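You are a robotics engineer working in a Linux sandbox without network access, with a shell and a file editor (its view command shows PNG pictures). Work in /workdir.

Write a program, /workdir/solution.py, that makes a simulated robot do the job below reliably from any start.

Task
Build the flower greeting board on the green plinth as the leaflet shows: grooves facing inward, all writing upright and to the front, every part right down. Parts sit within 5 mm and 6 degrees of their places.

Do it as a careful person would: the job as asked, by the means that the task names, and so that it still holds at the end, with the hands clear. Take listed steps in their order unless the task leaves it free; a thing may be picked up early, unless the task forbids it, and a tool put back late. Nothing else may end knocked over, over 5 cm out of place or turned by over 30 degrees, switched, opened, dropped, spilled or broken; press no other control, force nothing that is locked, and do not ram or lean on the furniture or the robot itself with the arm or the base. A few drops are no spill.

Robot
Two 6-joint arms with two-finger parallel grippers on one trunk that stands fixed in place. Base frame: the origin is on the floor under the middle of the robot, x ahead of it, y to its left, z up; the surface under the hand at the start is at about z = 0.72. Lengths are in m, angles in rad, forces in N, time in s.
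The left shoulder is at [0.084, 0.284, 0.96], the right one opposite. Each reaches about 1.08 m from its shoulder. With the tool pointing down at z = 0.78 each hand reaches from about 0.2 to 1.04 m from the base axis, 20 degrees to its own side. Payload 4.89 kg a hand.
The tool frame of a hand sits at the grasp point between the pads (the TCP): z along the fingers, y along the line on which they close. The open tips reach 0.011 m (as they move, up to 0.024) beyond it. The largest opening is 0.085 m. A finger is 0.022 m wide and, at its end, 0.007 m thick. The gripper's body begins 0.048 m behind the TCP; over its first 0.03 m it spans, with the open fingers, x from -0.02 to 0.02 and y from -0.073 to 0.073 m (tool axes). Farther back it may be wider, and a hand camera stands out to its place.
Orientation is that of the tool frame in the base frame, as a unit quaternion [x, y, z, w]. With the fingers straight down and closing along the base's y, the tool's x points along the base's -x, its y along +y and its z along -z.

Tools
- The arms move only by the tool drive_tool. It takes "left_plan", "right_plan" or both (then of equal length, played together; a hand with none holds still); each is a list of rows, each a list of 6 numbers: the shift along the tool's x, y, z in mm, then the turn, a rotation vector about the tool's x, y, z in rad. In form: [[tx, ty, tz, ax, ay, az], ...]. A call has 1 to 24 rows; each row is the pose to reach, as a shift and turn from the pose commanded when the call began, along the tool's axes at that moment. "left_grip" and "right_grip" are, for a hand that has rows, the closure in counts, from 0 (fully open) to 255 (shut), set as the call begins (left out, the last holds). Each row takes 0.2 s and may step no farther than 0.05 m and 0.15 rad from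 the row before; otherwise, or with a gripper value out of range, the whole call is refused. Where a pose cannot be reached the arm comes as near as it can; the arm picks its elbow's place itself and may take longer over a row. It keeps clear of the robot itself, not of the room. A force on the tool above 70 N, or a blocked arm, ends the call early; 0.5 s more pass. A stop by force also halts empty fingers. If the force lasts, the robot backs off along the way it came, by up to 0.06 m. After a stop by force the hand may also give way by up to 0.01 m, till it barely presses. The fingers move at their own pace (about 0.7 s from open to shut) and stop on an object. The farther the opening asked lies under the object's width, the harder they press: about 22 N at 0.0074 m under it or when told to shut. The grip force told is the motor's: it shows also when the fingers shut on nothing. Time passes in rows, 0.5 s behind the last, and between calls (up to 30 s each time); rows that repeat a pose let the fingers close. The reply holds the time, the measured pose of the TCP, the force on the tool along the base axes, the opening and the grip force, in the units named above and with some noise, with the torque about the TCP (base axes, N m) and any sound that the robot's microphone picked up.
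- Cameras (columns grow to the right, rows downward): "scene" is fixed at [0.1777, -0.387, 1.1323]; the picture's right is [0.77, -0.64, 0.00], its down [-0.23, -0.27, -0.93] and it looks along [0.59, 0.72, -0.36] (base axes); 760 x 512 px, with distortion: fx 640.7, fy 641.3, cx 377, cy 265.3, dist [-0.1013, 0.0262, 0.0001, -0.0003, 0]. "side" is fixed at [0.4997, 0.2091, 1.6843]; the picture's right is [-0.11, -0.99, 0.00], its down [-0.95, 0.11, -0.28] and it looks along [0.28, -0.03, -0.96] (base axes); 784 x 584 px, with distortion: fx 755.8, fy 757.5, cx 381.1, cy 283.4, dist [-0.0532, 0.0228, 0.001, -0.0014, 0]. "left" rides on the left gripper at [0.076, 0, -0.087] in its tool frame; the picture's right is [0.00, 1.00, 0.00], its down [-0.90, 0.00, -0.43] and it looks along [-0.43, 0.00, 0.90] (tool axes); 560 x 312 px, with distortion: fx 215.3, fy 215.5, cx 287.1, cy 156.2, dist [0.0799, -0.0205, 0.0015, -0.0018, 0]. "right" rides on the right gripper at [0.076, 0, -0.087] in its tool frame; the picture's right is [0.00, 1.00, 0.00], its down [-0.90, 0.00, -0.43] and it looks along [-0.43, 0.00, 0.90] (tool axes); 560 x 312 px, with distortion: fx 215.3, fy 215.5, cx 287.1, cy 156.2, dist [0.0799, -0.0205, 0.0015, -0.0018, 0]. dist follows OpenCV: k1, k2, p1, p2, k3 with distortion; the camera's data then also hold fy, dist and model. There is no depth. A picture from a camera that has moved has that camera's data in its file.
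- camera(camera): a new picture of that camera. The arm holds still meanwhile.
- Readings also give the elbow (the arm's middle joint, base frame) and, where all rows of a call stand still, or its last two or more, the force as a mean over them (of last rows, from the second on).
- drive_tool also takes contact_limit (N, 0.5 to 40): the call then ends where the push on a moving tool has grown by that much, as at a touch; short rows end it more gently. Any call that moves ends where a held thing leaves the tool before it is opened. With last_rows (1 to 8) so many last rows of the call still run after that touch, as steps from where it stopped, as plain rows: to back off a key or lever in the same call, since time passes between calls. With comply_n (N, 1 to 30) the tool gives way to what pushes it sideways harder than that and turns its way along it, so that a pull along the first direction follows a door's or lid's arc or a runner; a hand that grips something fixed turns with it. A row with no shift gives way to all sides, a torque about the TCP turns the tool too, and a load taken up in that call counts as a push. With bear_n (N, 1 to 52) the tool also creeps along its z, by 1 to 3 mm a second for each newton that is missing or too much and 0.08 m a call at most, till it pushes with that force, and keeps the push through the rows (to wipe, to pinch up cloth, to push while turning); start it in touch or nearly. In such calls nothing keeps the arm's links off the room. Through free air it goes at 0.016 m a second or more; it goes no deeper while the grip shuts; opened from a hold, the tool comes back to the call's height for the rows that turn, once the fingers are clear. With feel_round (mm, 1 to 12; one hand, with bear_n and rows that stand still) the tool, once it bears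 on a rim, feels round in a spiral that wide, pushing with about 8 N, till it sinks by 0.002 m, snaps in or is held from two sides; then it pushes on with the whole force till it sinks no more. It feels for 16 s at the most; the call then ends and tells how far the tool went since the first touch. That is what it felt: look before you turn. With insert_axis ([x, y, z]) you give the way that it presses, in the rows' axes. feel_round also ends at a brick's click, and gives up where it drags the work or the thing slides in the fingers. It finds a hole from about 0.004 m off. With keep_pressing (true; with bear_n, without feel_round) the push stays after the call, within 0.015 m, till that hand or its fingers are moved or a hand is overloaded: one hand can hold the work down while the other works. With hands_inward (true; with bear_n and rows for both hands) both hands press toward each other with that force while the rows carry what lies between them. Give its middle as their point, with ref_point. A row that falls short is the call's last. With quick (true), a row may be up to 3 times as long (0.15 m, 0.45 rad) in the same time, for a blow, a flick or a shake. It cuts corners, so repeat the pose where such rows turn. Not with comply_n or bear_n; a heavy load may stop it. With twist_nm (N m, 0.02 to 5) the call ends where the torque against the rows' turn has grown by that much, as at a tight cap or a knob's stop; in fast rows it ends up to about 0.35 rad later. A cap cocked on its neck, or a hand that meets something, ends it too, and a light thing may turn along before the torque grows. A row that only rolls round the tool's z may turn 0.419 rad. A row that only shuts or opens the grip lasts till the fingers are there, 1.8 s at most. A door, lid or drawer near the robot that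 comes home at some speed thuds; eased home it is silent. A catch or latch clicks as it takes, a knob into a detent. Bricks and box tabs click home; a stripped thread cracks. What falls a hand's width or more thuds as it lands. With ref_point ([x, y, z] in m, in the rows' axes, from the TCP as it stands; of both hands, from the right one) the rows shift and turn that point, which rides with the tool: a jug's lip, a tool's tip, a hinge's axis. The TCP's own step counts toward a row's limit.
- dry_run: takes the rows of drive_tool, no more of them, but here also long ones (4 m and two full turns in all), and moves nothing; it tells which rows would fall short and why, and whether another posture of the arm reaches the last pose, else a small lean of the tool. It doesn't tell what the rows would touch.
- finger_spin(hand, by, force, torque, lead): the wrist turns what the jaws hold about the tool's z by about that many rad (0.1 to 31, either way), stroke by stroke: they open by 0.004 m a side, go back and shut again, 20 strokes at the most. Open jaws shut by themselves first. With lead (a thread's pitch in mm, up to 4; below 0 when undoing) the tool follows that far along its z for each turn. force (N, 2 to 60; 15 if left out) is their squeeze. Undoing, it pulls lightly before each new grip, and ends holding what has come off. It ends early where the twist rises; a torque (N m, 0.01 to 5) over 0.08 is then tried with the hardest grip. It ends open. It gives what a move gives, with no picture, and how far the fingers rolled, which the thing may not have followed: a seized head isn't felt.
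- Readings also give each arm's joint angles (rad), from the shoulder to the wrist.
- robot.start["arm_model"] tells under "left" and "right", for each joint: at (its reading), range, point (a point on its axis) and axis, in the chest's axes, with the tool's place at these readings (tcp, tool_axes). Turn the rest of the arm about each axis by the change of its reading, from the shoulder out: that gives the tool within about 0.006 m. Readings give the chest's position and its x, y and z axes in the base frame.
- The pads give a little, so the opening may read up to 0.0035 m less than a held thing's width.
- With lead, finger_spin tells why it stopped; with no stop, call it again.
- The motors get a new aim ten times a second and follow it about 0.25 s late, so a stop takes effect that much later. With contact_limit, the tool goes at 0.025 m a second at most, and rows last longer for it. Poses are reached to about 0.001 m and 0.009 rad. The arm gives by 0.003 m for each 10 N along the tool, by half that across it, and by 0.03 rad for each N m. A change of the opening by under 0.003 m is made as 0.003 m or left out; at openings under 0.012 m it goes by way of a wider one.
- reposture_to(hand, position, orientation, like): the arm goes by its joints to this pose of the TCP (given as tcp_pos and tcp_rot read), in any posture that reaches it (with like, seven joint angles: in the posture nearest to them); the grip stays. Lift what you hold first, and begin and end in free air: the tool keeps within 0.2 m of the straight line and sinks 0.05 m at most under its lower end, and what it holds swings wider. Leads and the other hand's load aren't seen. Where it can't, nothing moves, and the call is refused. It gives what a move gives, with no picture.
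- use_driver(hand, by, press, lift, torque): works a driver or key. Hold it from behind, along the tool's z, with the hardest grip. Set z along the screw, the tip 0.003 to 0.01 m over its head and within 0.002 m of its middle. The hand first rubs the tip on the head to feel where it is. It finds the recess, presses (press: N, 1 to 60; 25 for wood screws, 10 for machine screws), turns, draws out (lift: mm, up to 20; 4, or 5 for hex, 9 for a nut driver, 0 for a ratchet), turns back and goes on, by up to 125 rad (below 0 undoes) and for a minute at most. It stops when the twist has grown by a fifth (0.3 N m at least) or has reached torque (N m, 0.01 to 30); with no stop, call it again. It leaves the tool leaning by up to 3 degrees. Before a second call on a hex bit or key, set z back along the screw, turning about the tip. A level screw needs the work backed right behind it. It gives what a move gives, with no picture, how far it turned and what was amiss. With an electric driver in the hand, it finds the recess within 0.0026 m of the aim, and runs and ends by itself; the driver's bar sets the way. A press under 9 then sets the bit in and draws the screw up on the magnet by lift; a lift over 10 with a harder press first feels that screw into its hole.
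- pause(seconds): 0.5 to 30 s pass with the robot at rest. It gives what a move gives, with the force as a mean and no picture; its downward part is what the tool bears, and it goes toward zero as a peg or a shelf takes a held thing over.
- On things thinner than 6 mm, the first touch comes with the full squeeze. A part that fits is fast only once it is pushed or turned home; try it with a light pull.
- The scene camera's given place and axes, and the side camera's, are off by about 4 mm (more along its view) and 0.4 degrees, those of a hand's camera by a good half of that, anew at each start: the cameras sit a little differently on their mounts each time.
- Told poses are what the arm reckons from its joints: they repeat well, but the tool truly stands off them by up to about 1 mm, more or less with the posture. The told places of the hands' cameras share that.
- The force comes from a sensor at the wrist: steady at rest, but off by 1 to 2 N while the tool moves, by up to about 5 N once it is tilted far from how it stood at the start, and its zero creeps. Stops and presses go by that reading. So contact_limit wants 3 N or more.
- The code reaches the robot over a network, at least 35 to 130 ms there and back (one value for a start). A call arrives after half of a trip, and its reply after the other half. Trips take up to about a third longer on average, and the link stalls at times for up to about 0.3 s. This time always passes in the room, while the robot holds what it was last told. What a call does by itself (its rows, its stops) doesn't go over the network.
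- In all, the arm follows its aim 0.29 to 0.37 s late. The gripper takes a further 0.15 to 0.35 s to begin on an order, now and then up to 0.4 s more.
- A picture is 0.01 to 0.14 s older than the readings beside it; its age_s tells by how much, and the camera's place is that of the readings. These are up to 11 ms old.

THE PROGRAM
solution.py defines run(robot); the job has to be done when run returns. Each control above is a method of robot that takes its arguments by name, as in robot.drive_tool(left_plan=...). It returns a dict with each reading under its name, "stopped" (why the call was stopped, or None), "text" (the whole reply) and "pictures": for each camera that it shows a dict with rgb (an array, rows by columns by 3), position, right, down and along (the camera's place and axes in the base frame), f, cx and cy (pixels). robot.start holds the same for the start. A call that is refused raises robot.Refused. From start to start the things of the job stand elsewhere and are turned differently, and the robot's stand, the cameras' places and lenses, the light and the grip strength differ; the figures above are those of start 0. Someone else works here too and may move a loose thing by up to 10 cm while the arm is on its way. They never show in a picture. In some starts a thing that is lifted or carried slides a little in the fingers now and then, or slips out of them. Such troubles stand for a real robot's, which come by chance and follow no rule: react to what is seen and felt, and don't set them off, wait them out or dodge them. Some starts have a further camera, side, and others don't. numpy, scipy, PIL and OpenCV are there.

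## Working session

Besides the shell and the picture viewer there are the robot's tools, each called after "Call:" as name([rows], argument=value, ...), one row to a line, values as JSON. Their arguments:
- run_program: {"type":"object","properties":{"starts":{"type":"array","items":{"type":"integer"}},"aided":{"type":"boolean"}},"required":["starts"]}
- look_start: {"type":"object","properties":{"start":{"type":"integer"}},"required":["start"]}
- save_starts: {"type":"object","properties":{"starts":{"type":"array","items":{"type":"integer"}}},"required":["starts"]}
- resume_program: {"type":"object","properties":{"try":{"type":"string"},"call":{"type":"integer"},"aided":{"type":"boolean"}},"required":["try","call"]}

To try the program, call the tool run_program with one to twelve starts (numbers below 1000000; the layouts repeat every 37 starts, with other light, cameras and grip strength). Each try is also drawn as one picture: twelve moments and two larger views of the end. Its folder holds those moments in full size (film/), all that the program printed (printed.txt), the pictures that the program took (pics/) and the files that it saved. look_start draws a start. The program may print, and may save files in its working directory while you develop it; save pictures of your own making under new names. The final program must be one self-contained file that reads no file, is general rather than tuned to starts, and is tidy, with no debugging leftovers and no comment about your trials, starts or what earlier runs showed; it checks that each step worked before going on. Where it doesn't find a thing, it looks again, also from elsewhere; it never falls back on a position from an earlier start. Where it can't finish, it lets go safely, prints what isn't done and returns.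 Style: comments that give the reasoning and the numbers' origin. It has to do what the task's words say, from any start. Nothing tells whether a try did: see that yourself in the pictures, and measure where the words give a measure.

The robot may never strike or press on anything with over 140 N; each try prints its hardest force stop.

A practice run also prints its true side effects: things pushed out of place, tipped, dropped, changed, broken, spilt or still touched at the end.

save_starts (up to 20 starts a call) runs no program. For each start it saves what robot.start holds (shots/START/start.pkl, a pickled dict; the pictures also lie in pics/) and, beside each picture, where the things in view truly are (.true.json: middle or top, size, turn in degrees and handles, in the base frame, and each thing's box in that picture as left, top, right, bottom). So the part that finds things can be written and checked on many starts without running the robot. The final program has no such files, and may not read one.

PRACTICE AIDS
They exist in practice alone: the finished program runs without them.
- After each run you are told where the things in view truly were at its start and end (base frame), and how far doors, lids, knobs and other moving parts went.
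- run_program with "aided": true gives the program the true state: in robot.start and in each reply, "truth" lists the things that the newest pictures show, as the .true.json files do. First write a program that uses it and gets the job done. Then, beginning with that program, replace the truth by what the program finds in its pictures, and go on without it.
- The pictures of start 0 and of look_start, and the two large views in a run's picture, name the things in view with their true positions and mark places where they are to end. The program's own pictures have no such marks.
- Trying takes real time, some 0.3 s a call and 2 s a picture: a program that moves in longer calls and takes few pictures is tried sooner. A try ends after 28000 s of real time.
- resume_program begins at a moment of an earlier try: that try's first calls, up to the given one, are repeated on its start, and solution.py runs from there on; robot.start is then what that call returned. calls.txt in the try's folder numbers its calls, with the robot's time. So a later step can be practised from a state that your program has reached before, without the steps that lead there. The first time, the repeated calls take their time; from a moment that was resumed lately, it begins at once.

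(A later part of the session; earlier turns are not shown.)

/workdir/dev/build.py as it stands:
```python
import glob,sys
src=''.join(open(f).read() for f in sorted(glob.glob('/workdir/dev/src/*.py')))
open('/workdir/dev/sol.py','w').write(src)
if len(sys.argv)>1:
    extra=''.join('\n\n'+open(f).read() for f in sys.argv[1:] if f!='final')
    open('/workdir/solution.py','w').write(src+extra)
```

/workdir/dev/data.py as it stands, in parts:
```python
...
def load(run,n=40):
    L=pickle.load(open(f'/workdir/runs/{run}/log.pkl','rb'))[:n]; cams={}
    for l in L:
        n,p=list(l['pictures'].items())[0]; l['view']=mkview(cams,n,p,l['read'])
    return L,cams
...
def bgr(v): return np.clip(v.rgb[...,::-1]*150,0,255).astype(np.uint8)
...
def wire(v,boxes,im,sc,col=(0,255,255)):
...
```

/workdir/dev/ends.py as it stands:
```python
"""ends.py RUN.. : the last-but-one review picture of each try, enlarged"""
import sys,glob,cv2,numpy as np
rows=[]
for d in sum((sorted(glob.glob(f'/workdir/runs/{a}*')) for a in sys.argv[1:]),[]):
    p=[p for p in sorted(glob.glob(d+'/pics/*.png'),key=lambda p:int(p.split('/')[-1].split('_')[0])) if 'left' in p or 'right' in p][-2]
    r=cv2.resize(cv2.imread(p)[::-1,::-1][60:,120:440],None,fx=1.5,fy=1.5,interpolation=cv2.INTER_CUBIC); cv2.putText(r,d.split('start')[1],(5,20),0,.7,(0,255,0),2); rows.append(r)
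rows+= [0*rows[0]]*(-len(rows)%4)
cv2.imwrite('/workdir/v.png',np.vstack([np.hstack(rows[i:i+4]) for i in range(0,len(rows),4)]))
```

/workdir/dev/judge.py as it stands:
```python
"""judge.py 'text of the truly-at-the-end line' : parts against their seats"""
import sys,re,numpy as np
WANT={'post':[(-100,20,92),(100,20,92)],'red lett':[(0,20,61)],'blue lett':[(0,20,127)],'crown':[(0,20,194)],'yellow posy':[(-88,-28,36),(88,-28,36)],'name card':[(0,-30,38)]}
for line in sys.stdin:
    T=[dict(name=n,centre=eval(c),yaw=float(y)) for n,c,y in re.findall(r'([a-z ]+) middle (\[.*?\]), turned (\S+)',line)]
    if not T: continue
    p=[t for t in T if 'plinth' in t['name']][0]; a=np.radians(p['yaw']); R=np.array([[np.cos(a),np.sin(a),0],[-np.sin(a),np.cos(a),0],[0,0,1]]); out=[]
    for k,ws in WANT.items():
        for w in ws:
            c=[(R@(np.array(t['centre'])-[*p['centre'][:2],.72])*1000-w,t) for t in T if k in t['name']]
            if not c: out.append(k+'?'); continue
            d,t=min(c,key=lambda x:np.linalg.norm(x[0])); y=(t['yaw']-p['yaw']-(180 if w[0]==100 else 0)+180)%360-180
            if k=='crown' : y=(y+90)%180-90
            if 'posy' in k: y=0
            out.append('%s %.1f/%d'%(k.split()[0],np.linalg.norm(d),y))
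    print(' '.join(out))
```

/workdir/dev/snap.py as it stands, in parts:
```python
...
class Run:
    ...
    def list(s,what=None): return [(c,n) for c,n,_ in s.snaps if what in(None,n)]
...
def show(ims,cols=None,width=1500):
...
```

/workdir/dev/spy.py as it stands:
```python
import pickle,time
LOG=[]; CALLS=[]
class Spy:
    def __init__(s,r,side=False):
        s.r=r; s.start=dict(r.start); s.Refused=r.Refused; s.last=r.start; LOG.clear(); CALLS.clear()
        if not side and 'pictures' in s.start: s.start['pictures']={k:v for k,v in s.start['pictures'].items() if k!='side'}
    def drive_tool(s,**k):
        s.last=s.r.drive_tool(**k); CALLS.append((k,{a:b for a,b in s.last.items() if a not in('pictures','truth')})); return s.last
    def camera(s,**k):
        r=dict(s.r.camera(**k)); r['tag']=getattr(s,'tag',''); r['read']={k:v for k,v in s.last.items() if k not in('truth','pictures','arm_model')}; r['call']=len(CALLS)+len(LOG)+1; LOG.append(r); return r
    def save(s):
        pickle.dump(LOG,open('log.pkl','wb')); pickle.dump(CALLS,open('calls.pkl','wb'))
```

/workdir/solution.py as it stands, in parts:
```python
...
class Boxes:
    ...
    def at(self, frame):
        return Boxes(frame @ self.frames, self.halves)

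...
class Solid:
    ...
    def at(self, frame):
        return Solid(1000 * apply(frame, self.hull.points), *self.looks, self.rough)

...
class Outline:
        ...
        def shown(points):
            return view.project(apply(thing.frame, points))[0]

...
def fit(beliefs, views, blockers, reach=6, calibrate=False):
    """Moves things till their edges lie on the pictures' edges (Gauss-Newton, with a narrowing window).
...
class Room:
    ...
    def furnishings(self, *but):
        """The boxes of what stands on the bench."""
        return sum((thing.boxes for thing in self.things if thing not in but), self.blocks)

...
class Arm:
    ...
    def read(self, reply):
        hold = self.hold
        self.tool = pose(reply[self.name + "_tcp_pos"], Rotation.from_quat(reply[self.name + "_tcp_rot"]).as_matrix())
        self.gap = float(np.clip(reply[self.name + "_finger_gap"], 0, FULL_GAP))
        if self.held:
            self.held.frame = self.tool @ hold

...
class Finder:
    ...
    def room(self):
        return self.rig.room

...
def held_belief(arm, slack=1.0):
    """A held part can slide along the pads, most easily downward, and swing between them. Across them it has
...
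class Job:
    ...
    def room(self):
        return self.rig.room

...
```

View /workdir/v.png

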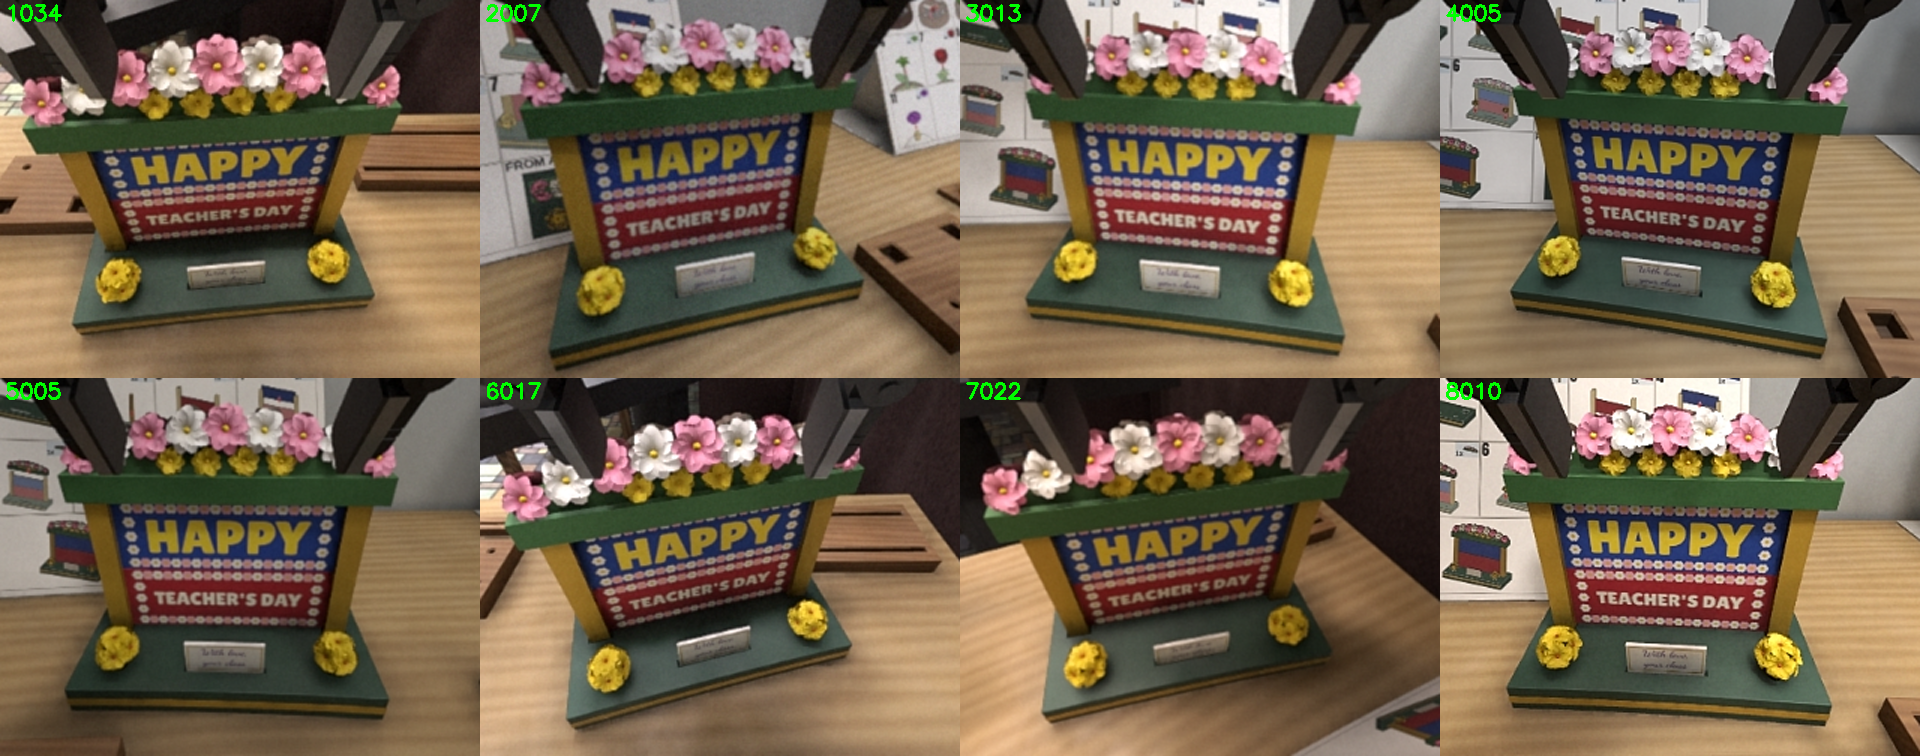

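Call:
run_program(starts=[9004,10021,11001,12009])

```text
start 9004: the program ran to its end; ended at 768 s after 382 calls; force stops 0; side effects: none; picture: runs/047_start9004/film.png
truly, at the start (base frame, m): green plinth middle [0.786, 0.159, 0.734], turned -106.0 degrees; red lettered panel middle [0.618, 0.355, 0.759], turned -90.0 degrees; blue lettered panel middle [0.682, 0.355, 0.759], turned -90.0 degrees; gold grooved post middle [0.735, -0.065, 0.812], turned -180.0 degrees; yellow posy middle [0.6, -0.234, 0.748], turned 105.0 degrees; gold grooved post middle [0.735, -0.145, 0.812], turned -180.0 degrees; yellow posy middle [0.927, -0.036, 0.748], turned 139.0 degrees; pink flower crown middle [0.59, 0.112, 0.751], turned -92.0 degrees; white name card middle [0.62, -0.105, 0.745], turned -90.0 degrees; narrow pink petal cup middle [0.695, -0.242, 0.749], turned -90.0 degrees; sleeve with two leaves middle [0.695, -0.325, 0.747], turned -90.0 degrees; stem with a brass nut middle [0.777, -0.242, 0.772], turned -90.0 degrees; wide red petal cup middle [0.777, -0.33, 0.747], turned -90.0 degrees; pale green calyx middle [0.695, -0.412, 0.738], turned -90.0 degrees; cream light bud middle [0.777, -0.41, 0.752], turned -90.0 degrees; white battery with a red end middle [0.62, -0.495, 0.733], turned -90.0 degrees
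truly, at the end (base frame, m): green plinth middle [0.786, 0.159, 0.734], turned -106.0 degrees; red lettered panel middle [0.805, 0.155, 0.781], turned -106.0 degrees; blue lettered panel middle [0.806, 0.155, 0.847], turned -106.0 degrees; gold grooved post middle [0.833, 0.25, 0.812], turned -106.0 degrees; yellow posy middle [0.784, 0.251, 0.756], turned 144.0 degrees; gold grooved post middle [0.777, 0.057, 0.812], turned 74.0 degrees; yellow posy middle [0.735, 0.082, 0.756], turned 96.0 degrees; pink flower crown middle [0.805, 0.154, 0.914], turned -106.0 degrees; white name card middle [0.756, 0.168, 0.758], turned -106.0 degrees; narrow pink petal cup middle [0.695, -0.242, 0.749], turned -90.0 degrees; sleeve with two leaves middle [0.695, -0.325, 0.747], turned -90.0 degrees; stem with a brass nut middle [0.777, -0.242, 0.772], turned -90.0 degrees
The board is built.

start 10021: the program ran to its end; ended at 844 s after 424 calls; force stops 0; side effects: none; picture: runs/047_start10021/film.png
truly, at the start (base frame, m): green plinth middle [0.793, 0.139, 0.734], turned -81.0 degrees; red lettered panel middle [0.618, 0.355, 0.759], turned -90.0 degrees; blue lettered panel middle [0.682, 0.355, 0.759], turned -90.0 degrees; gold grooved post middle [0.735, -0.065, 0.812], turned -180.0 degrees; yellow posy middle [0.876, -0.079, 0.748], turned -69.0 degrees; gold grooved post middle [0.735, -0.145, 0.812], turned -180.0 degrees; yellow posy middle [0.682, 0.134, 0.748], turned -17.0 degrees; pink flower crown middle [0.615, 0.106, 0.751], turned 95.0 degrees; white name card middle [0.62, -0.105, 0.745], turned -90.0 degrees; narrow pink petal cup middle [0.695, -0.242, 0.749], turned -90.0 degrees; sleeve with two leaves middle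 [0.695, -0.325, 0.747], turned -90.0 degrees; stem with a brass nut middle [0.777, -0.242, 0.772], turned -90.0 degrees; wide red petal cup middle [0.777, -0.33, 0.747], turned -90.0 degrees; pale green calyx middle [0.695, -0.412, 0.738], turned -90.0 degrees; cream light bud middle [0.777, -0.41, 0.752], turned -90.0 degrees; white battery with a red end middle [0.62, -0.495, 0.733], turned -90.0 degrees
truly, at the end (base frame, m): green plinth middle [0.793, 0.139, 0.734], turned -81.0 degrees; red lettered panel middle [0.812, 0.142, 0.781], turned -81.0 degrees; blue lettered panel middle [0.812, 0.142, 0.847], turned -81.0 degrees; gold grooved post middle [0.797, 0.241, 0.812], turned -81.0 degrees; yellow posy middle [0.779, 0.048, 0.756], turned -136.0 degrees; gold grooved post middle [0.828, 0.043, 0.812], turned 99.0 degrees; yellow posy middle [0.752, 0.221, 0.756], turned 12.0 degrees; pink flower crown middle [0.812, 0.141, 0.914], turned -81.0 degrees; white name card middle [0.763, 0.134, 0.758], turned -82.0 degrees; narrow pink petal cup middle [0.695, -0.242, 0.749], turned -90.0 degrees; sleeve with two leaves middle [0.695, -0.325, 0.747], turned -90.0 degrees; stem with a brass nut middle [0.777, -0.242, 0.772], turned -90.0 degrees
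the post slipped out of the left hand; trying again
The board is built.

start 11001: the program ran to its end; ended at 877 s after 472 calls; force stops 0; side effects: none; picture: runs/047_start11001/film.png
truly, at the start (base frame, m): green plinth middle [0.762, 0.21, 0.734], turned -87.0 degrees; red lettered panel middle [0.618, 0.405, 0.759], turned -90.0 degrees; blue lettered panel middle [0.682, 0.405, 0.759], turned -90.0 degrees; gold grooved post middle [0.735, -0.015, 0.812], turned -180.0 degrees; yellow posy middle [0.899, -0.017, 0.748], turned 59.0 degrees; gold grooved post middle [0.735, -0.095, 0.812], turned -180.0 degrees; yellow posy middle [0.637, -0.142, 0.748], turned 93.0 degrees; pink flower crown middle [0.635, 0.155, 0.751], turned -99.0 degrees; white name card middle [0.62, -0.055, 0.745], turned -90.0 degrees; narrow pink petal cup middle [0.695, -0.192, 0.749], turned -90.0 degrees; sleeve with two leaves middle [0.695, -0.275, 0.747], turned -90.0 degrees; stem with a brass nut middle [0.777, -0.192, 0.772], turned -90.0 degrees; wide red petal cup middle [0.777, -0.28, 0.747], turned -90.0 degrees; pale green calyx middle [0.695, -0.362, 0.738], turned -90.0 degrees; cream light bud middle [0.777, -0.36, 0.752], turned -90.0 degrees; white battery with a red end middle [0.62, -0.445, 0.733], turned -90.0 degrees
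truly, at the end (base frame, m): green plinth middle [0.765, 0.208, 0.734], turned -83.0 degrees; red lettered panel middle [0.785, 0.21, 0.781], turned -83.0 degrees; blue lettered panel middle [0.785, 0.21, 0.847], turned -83.0 degrees; gold grooved post middle [0.797, 0.111, 0.812], turned 96.0 degrees; yellow posy middle [0.748, 0.117, 0.756], turned 39.0 degrees; gold grooved post middle [0.773, 0.309, 0.812], turned -84.0 degrees; yellow posy middle [0.727, 0.292, 0.756], turned -150.0 degrees; pink flower crown middle [0.785, 0.21, 0.914], turned 97.0 degrees; white name card middle [0.735, 0.204, 0.758], turned -84.0 degrees; narrow pink petal cup middle [0.695, -0.192, 0.749], turned -90.0 degrees; flower board leaflet middle [0.939, 0.306, 0.853], turned -89.0 degrees
the crown cannot be made out in the fingers; trying again
the crown cannot be made out in the fingers; trying again
The board is built.

start 12009: the program ran to its end; ended at 768 s after 401 calls; force stops 0; side effects: none; picture: runs/047_start12009/film.png
truly, at the start (base frame, m): green plinth middle [0.81, 0.161, 0.734], turned -86.0 degrees; red lettered panel middle [0.618, 0.405, 0.759], turned -90.0 degrees; blue lettered panel middle [0.682, 0.405, 0.759], turned -90.0 degrees; gold grooved post middle [0.735, -0.015, 0.812], turned -180.0 degrees; yellow posy middle [0.7, 0.044, 0.748], turned -164.0 degrees; gold grooved post middle [0.735, -0.095, 0.812], turned -180.0 degrees; yellow posy middle [0.699, 0.129, 0.748], turned -123.0 degrees; pink flower crown middle [0.602, 0.128, 0.751], turned -87.0 degrees; white name card middle [0.62, -0.055, 0.745], turned -90.0 degrees; narrow pink petal cup middle [0.695, -0.192, 0.749], turned -90.0 degrees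; sleeve with two leaves middle [0.695, -0.275, 0.747], turned -90.0 degrees; stem with a brass nut middle [0.777, -0.192, 0.772], turned -90.0 degrees; wide red petal cup middle [0.777, -0.28, 0.747], turned -90.0 degrees; pale green calyx middle [0.695, -0.362, 0.738], turned -90.0 degrees; cream light bud middle [0.777, -0.36, 0.752], turned -90.0 degrees; white battery with a red end middle [0.62, -0.445, 0.733], turned -90.0 degrees
truly, at the end (base frame, m): green plinth middle [0.81, 0.161, 0.734], turned -86.0 degrees; red lettered panel middle [0.83, 0.163, 0.781], turned -86.0 degrees; blue lettered panel middle [0.829, 0.163, 0.847], turned -86.0 degrees; gold grooved post middle [0.837, 0.063, 0.812], turned 94.0 degrees; yellow posy middle [0.788, 0.071, 0.756], turned 95.0 degrees; gold grooved post middle [0.822, 0.262, 0.812], turned -86.0 degrees; yellow posy middle [0.775, 0.247, 0.756], turned 143.0 degrees; pink flower crown middle [0.83, 0.162, 0.914], turned -86.0 degrees; white name card middle [0.78, 0.159, 0.758], turned -86.0 degrees; narrow pink petal cup middle [0.695, -0.192, 0.749], turned -90.0 degrees; sleeve with two leaves middle [0.695, -0.275, 0.747], turned -90.0 degrees; stem with a brass nut middle [0.777, -0.192, 0.772], turned -90.0 degrees; pale green calyx middle [0.695, -0.362, 0.738], turned -90.0 degrees; wide red petal cup middle [0.777, -0.28, 0.747], turned -90.0 degrees
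The board is built.
```

```bash
cd /workdir/dev; python judge.py <<'E'
green plinth middle [0.786, 0.159, 0.734], turned -106.0 degrees; red lettered panel middle [0.805, 0.155, 0.781], turned -106.0 degrees; blue lettered panel middle [0.806, 0.155, 0.847], turned -106.0 degrees; gold grooved post middle [0.833, 0.25, 0.812], turned -106.0 degrees; yellow posy middle [0.784, 0.251, 0.756], turned 144.0 degrees; gold grooved post middle [0.777, 0.057, 0.812], turned 74.0 degrees; yellow posy middle [0.735, 0.082, 0.756], turned 96.0 degrees; pink flower crown middle [0.805, 0.154, 0.914], turned -106.0 degrees; white name card middle [0.756, 0.168, 0.758], turned -106.0 degrees
green plinth middle [0.793, 0.139, 0.734], turned -81.0 degrees; red lettered panel middle [0.812, 0.142, 0.781], turned -81.0 degrees; blue lettered panel middle [0.812, 0.142, 0.847], turned -81.0 degrees; gold grooved post middle [0.797, 0.241, 0.812], turned -81.0 degrees; yellow posy middle [0.779, 0.048, 0.756], turned -136.0 degrees; gold grooved post middle [0.828, 0.043, 0.812], turned 99.0 degrees; yellow posy middle [0.752, 0.221, 0.756], turned 12.0 degrees; pink flower crown middle [0.812, 0.141, 0.914], turned -81.0 degrees; white name card middle [0.763, 0.134, 0.758], turned -82.0 degrees
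green plinth middle [0.765, 0.208, 0.734], turned -83.0 degrees; red lettered panel middle [0.785, 0.21, 0.781], turned -83.0 degrees; blue lettered panel middle [0.785, 0.21, 0.847], turned -83.0 degrees; gold grooved post middle [0.797, 0.111, 0.812], turned 96.0 degrees; yellow posy middle [0.748, 0.117, 0.756], turned 39.0 degrees; gold grooved post middle [0.773, 0.309, 0.812], turned -84.0 degrees; yellow posy middle [0.727, 0.292, 0.756], turned -150.0 degrees; pink flower crown middle [0.785, 0.21, 0.914], turned 97.0 degrees; white name card middle [0.735, 0.204, 0.758], turned -84.0 degrees
green plinth middle [0.81, 0.161, 0.734], turned -86.0 degrees; red lettered panel middle [0.83, 0.163, 0.781], turned -86.0 degrees; blue lettered panel middle [0.829, 0.163, 0.847], turned -86.0 degrees; gold grooved post middle [0.837, 0.063, 0.812], turned 94.0 degrees; yellow posy middle [0.788, 0.071, 0.756], turned 95.0 degrees; gold grooved post middle [0.822, 0.262, 0.812], turned -86.0 degrees; yellow posy middle [0.775, 0.247, 0.756], turned 143.0 degrees; pink flower crown middle [0.83, 0.162, 0.914], turned -86.0 degrees; white name card middle [0.78, 0.159, 0.758], turned -86.0 degrees
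E
python ends.py 047
```

```text
post 0.4/0 post 0.8/0 red 1.5/0 blue 1.7/0 crown 0.6/0 yellow 0.7/0 yellow 0.2/0 name 1.4/0
post 0.2/0 post 0.5/0 red 0.8/0 blue 0.8/0 crown 1.4/0 yellow 0.7/0 yellow 0.3/0 name 0.5/-1
post 0.8/-1 post 0.2/-1 red 0.5/0 blue 0.5/0 crown 0.5/0 yellow 0.5/0 yellow 0.3/0 name 0.4/-1
post 1.0/0 post 0.4/0 red 0.6/0 blue 1.1/0 crown 0.4/0 yellow 0.9/0 yellow 0.3/0 name 0.1/0
```

View /workdir/v.png

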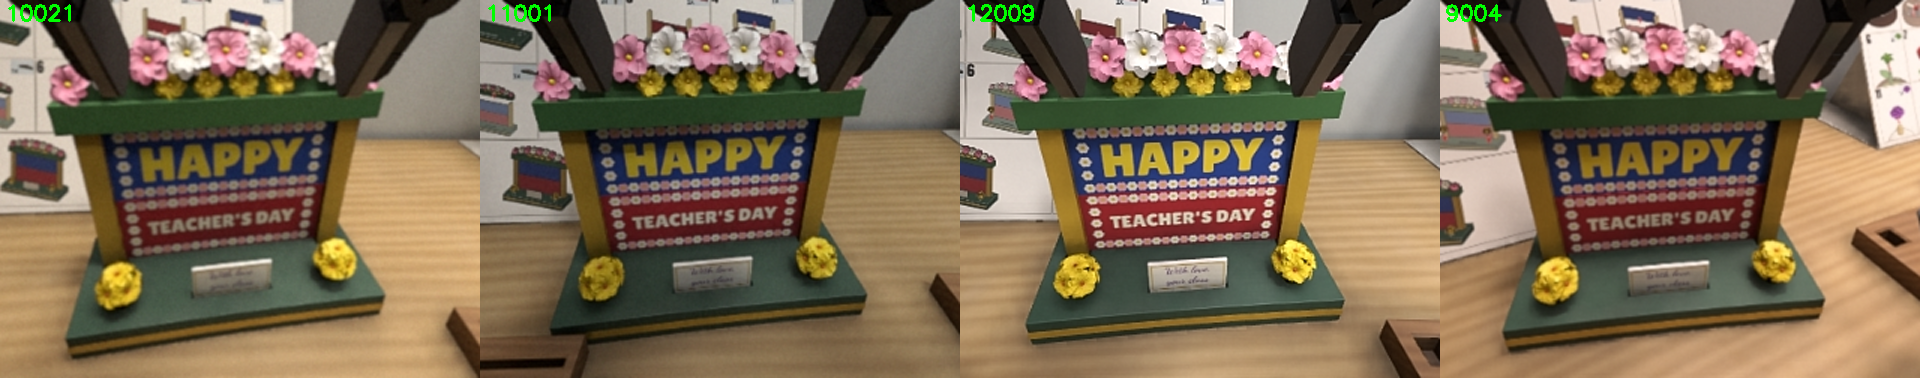

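View /workdir/runs/047_start11001/film.png

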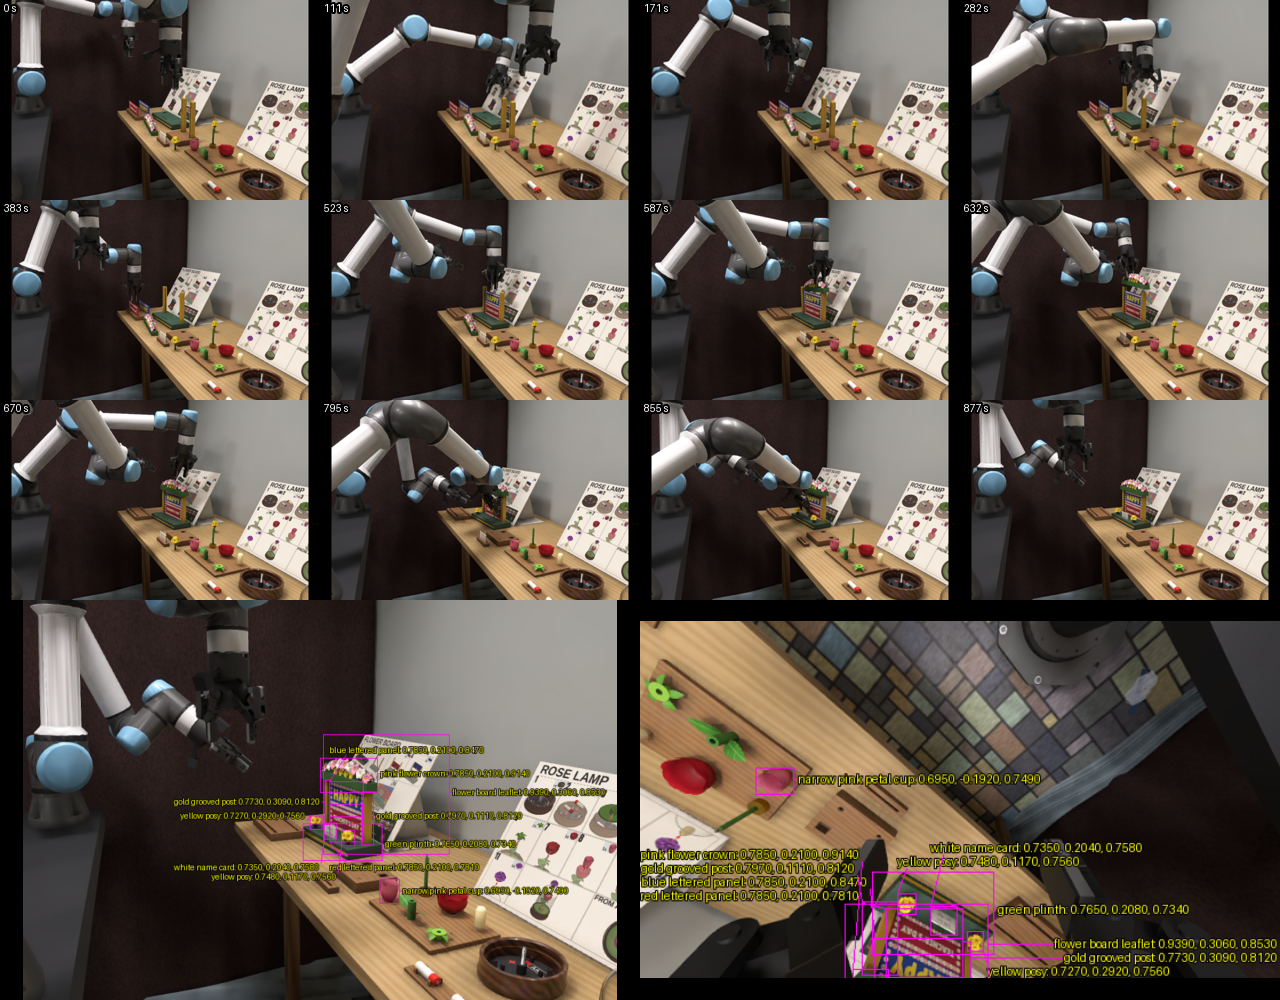

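```bash
cd /workdir/dev; export PYTHONPATH=.:$PYTHONPATH; cp ../solution.py ../dev/good_12of12.py; cp -r src src_good_12of12; rm -f ../solution_final_042.py; cat > t_x.py <<'E'
from snap import *
R=Run('044_start220')
print(open(R.dir+'/debug.txt').read().split('\n')[60:66])
job,(arm,views)=R.at(310,'gauge')
ims=[wire(v,arm.held.boxes,bgr(v).copy(),1) for v in views]
S.fit([S.held_belief(arm)],views,job.room.furnishings(arm.held))
print({k:np.round(v) for k,v in arm.held.shown.items()})
show([cv2.resize(i,None,fx=.7,fy=.7) for i in ims],width=1100)
E
python t_x.py
```

```text
[' 301  680s  closed right gap 32.0 tcp [55 0 34] z [0.00 0.00 -1.00] look sc68/98 ri71/85 le66/89 si110/121 e53/83 err[0.5 -0.4 -1.2] yaw -179.4 tilt 0.2/0', ' 310  695s  ! gauge the crown cannot be made out in the fingers', ' 311  700s STEP crown', ' 320  715s  gauge 0.79 ri39/42 sc76/88 si49/59 le139/172 e14/23 slid [2 -0 -17 3 -67 0] err[-0.2 0.1 0.7] yaw -179.6 tilt 4.0/4 | pl 0.81 e21/24', ' 325  718s  gauge 0.78 ri34/40 sc78/89 si66/76 le130/173 e21/30 slid [0 0 0 0 -0 -3] err[-0.0 -0.9 0.6] yaw -179.6 tilt 0.4/0 | pl 0.82 e22/25', ' 334  732s  sits crown True 0.81 ri73/89 sc92/109 si88/94 le165/203 e21/37 [0.7 -0.6 1.2 -31.5 0.2 4.4] None']
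{('right', 146): array([ 6., 33.,  0.,  0.]), ('scene', 147): array([32., 92.,  0.,  2.]), ('side', 148): array([53., 58., 17., 19.]), ('left', 149): array([ 46., 158.,   8.,  20.])}
```

View /workdir/v.png

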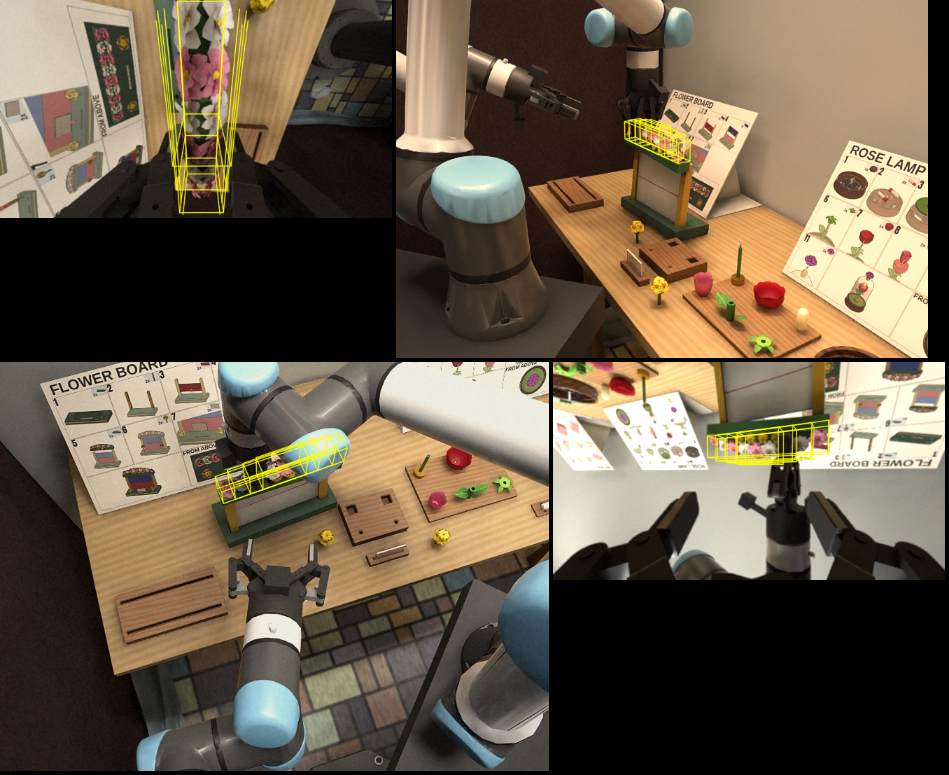

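```bash
cd /workdir/dev; export PYTHONPATH=.:$PYTHONPATH; python build.py spy.py x_debug.py
```

```text
(no output)
```

Call:
run_program(starts=[11001,13020], aided=true)

```text
start 11001: the program ran to its end; ended at 809 s after 405 calls; force stops 0; side effects: none; picture: runs/048_start11001/film.png
truly, at the start (base frame, m): green plinth middle [0.762, 0.21, 0.734], turned -87.0 degrees; red lettered panel middle [0.618, 0.405, 0.759], turned -90.0 degrees; blue lettered panel middle [0.682, 0.405, 0.759], turned -90.0 degrees; gold grooved post middle [0.735, -0.015, 0.812], turned -180.0 degrees; yellow posy middle [0.899, -0.017, 0.748], turned 59.0 degrees; gold grooved post middle [0.735, -0.095, 0.812], turned -180.0 degrees; yellow posy middle [0.637, -0.142, 0.748], turned 93.0 degrees; pink flower crown middle [0.635, 0.155, 0.751], turned -99.0 degrees; white name card middle [0.62, -0.055, 0.745], turned -90.0 degrees; narrow pink petal cup middle [0.695, -0.192, 0.749], turned -90.0 degrees; sleeve with two leaves middle [0.695, -0.275, 0.747], turned -90.0 degrees; stem with a brass nut middle [0.777, -0.192, 0.772], turned -90.0 degrees; wide red petal cup middle [0.777, -0.28, 0.747], turned -90.0 degrees; pale green calyx middle [0.695, -0.362, 0.738], turned -90.0 degrees; cream light bud middle [0.777, -0.36, 0.752], turned -90.0 degrees; white battery with a red end middle [0.62, -0.445, 0.733], turned -90.0 degrees
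truly, at the end (base frame, m): green plinth middle [0.762, 0.21, 0.734], turned -87.0 degrees; red lettered panel middle [0.782, 0.211, 0.781], turned -87.0 degrees; blue lettered panel middle [0.782, 0.21, 0.847], turned -87.0 degrees; gold grooved post middle [0.788, 0.111, 0.812], turned 93.0 degrees; yellow posy middle [0.739, 0.12, 0.756], turned 33.0 degrees; gold grooved post middle [0.777, 0.311, 0.812], turned -87.0 degrees; yellow posy middle [0.73, 0.296, 0.756], turned -173.0 degrees; pink flower crown middle [0.783, 0.211, 0.914], turned -87.0 degrees; white name card middle [0.732, 0.208, 0.758], turned -87.0 degrees; narrow pink petal cup middle [0.695, -0.192, 0.749], turned -90.0 degrees; sleeve with two leaves middle [0.695, -0.275, 0.747], turned -90.0 degrees; stem with a brass nut middle [0.777, -0.192, 0.772], turned -90.0 degrees; pale green calyx middle [0.695, -0.362, 0.738], turned -90.0 degrees; wide red petal cup middle [0.777, -0.28, 0.747], turned -90.0 degrees
the post slipped out of the left hand; trying again
The board is built.

start 13020: the program ran to its end; ended at 864 s after 439 calls; force stops 0; side effects: none; picture: runs/048_start13020/film.png
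truly, at the start (base frame, m): green plinth middle [0.827, 0.224, 0.734], turned -84.0 degrees; red lettered panel middle [0.668, 0.455, 0.759], turned -90.0 degrees; blue lettered panel middle [0.732, 0.455, 0.759], turned -90.0 degrees; gold grooved post middle [0.785, 0.035, 0.812], turned -180.0 degrees; yellow posy middle [0.913, 0.043, 0.748], turned -11.0 degrees; gold grooved post middle [0.785, -0.045, 0.812], turned -180.0 degrees; yellow posy middle [0.831, -0.09, 0.748], turned 95.0 degrees; pink flower crown middle [0.69, 0.197, 0.751], turned 87.0 degrees; white name card middle [0.67, -0.005, 0.745], turned -90.0 degrees; sleeve with two leaves middle [0.745, -0.225, 0.747], turned -90.0 degrees; narrow pink petal cup middle [0.745, -0.142, 0.749], turned -90.0 degrees; pale green calyx middle [0.745, -0.312, 0.738], turned -90.0 degrees; white battery with a red end middle [0.67, -0.395, 0.733], turned -90.0 degrees; stem with a brass nut middle [0.827, -0.142, 0.772], turned -90.0 degrees; wide red petal cup middle [0.827, -0.23, 0.747], turned -90.0 degrees
truly, at the end (base frame, m): green plinth middle [0.827, 0.224, 0.734], turned -84.0 degrees; red lettered panel middle [0.847, 0.226, 0.781], turned -84.0 degrees; blue lettered panel middle [0.847, 0.227, 0.847], turned -85.0 degrees; gold grooved post middle [0.837, 0.326, 0.812], turned -85.0 degrees; yellow posy middle [0.808, 0.134, 0.756], turned -39.0 degrees; gold grooved post middle [0.857, 0.127, 0.812], turned 96.0 degrees; yellow posy middle [0.791, 0.309, 0.756], turned -162.0 degrees; pink flower crown middle [0.847, 0.226, 0.914], turned -84.0 degrees; white name card middle [0.797, 0.221, 0.758], turned -85.0 degrees; narrow pink petal cup middle [0.745, -0.142, 0.749], turned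 -90.0 degrees; sleeve with two leaves middle [0.745, -0.225, 0.747], turned -90.0 degrees; pale green calyx middle [0.745, -0.312, 0.738], turned -90.0 degrees; stem with a brass nut middle [0.827, -0.142, 0.772], turned -90.0 degrees; white battery with a red end middle [0.67, -0.395, 0.733], turned -90.0 degrees
the crown slipped out of the left hand; trying again
The board is built.
```

```bash
cd /workdir/dev; export PYTHONPATH=.:$PYTHONPATH; cp good_12of12.py ../solution.py; python verdict.py 048; awk '/STEP crown/{f=1} /STEP left posy/{f=0} f' ../runs/048_start11001/debug.txt | cut -c1-200 | head -40
```

```text
048_start11001 OK  405  808s END cpu 145 rss 666
     100  ! drive the post slipped out of the left hand
048_start13020 OK  439  864s END cpu 152 rss 720
     262  ! drive the crown slipped out of the left hand
     316  handed left -> right
 259  542s STEP crown
 267  554s  posts ['[-100.4 19.9]', '[100.3 20.2]'] ['err[-0.3 -0.7 -0.5] ', 'err[-0.4 -0.9 0.5] y'] pl 0.91
 274  566s  recognise crown True 0.81 le105/129 le192/204 ri106/147 e20/26 err[-0.4 -0.6 -1.5] yaw 0.4 tilt 1.7/0
 274  566s  found crown True 3 err[-0.4 -0.6 -0.1] yaw 0.4 tilt 1.7/0
 283  585s  closed left gap 31.9 tcp [55 0 34] z [0.00 0.00 -1.00] look 47 sc54/61 ri74/82 le89/94 si7/11 e54/70 err[0.8 -0.6 -1.0] yaw -0.0 tilt 1.7/0
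 291  594s  gauge 0.82 le35/44 sc55/61 si25/32 ri147/165 e40/62 slid [-0 -1 1 -0 3 -0] err[-0.3 -0.6 -1.0] yaw 0.3 tilt 0.2/0 | pl 0.87 e59/63
 300  607s  sits crown True 0.83 le78/93 sc66/76 si54/62 ri159/181 e37/58 [-0.5 0.6 0.0 14.5 -0.9 1.8] None
 300  607s DONE crown err[-1.1 -1.2 -1.0] yaw 0.1 tilt 0.8/0 cpu 113
```

```bash
cd /workdir/runs/047_start11001; python - <<'E'
import glob,json,cv2,numpy as np
P=sorted(glob.glob('pics/*.png'),key=lambda p:int(p.split('/')[-1].split('_')[0]))
j=json.load(open(P[100].replace('png','json'))); print({k:v for k,v in j.items() if k in('time_s','age_s','call')},list(j))
calls=[l.split() for l in open('calls.txt')]
cams=[c for c in calls if c[-1]=='camera']
P=[p for p in P if not p.split('/')[-1].startswith('000')]
print(len(cams),len(P))
sel=[(c,p) for c,p in zip(cams,P) if 560<float(c[1])<675 and 'right' in p]
print([(c[0],c[1]) for c,p in sel])
ims=[]
for c,p in sel[:16]:
    im=cv2.resize(cv2.imread(p)[::-1,::-1][40:260,90:470],(342,198)).copy(); cv2.putText(im,c[1],(5,20),0,.6,(0,255,0),2); ims.append(im)
ims+=[0*ims[0]]*(-len(ims)%4)
cv2.imwrite('/workdir/v.png',np.vstack([np.hstack(ims[i:i+4]) for i in range(0,len(ims),4)]))
E
```

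```text
{'age_s': 0.056} ['position', 'right', 'down', 'along', 'f', 'cx', 'cy', 'fy', 'dist', 'model', 'age_s']
238 238
[('275', '563.3'), ('284', '583.9'), ('288', '584.4'), ('293', '587.3'), ('298', '590.7'), ('303', '604.8'), ('307', '605.3'), ('312', '608.3'), ('319', '616.4'), ('326', '624.5'), ('333', '632.5'), ('339', '651.4'), ('343', '651.9'), ('348', '654.6'), ('353', '657.3'), ('362', '670.1')]
```

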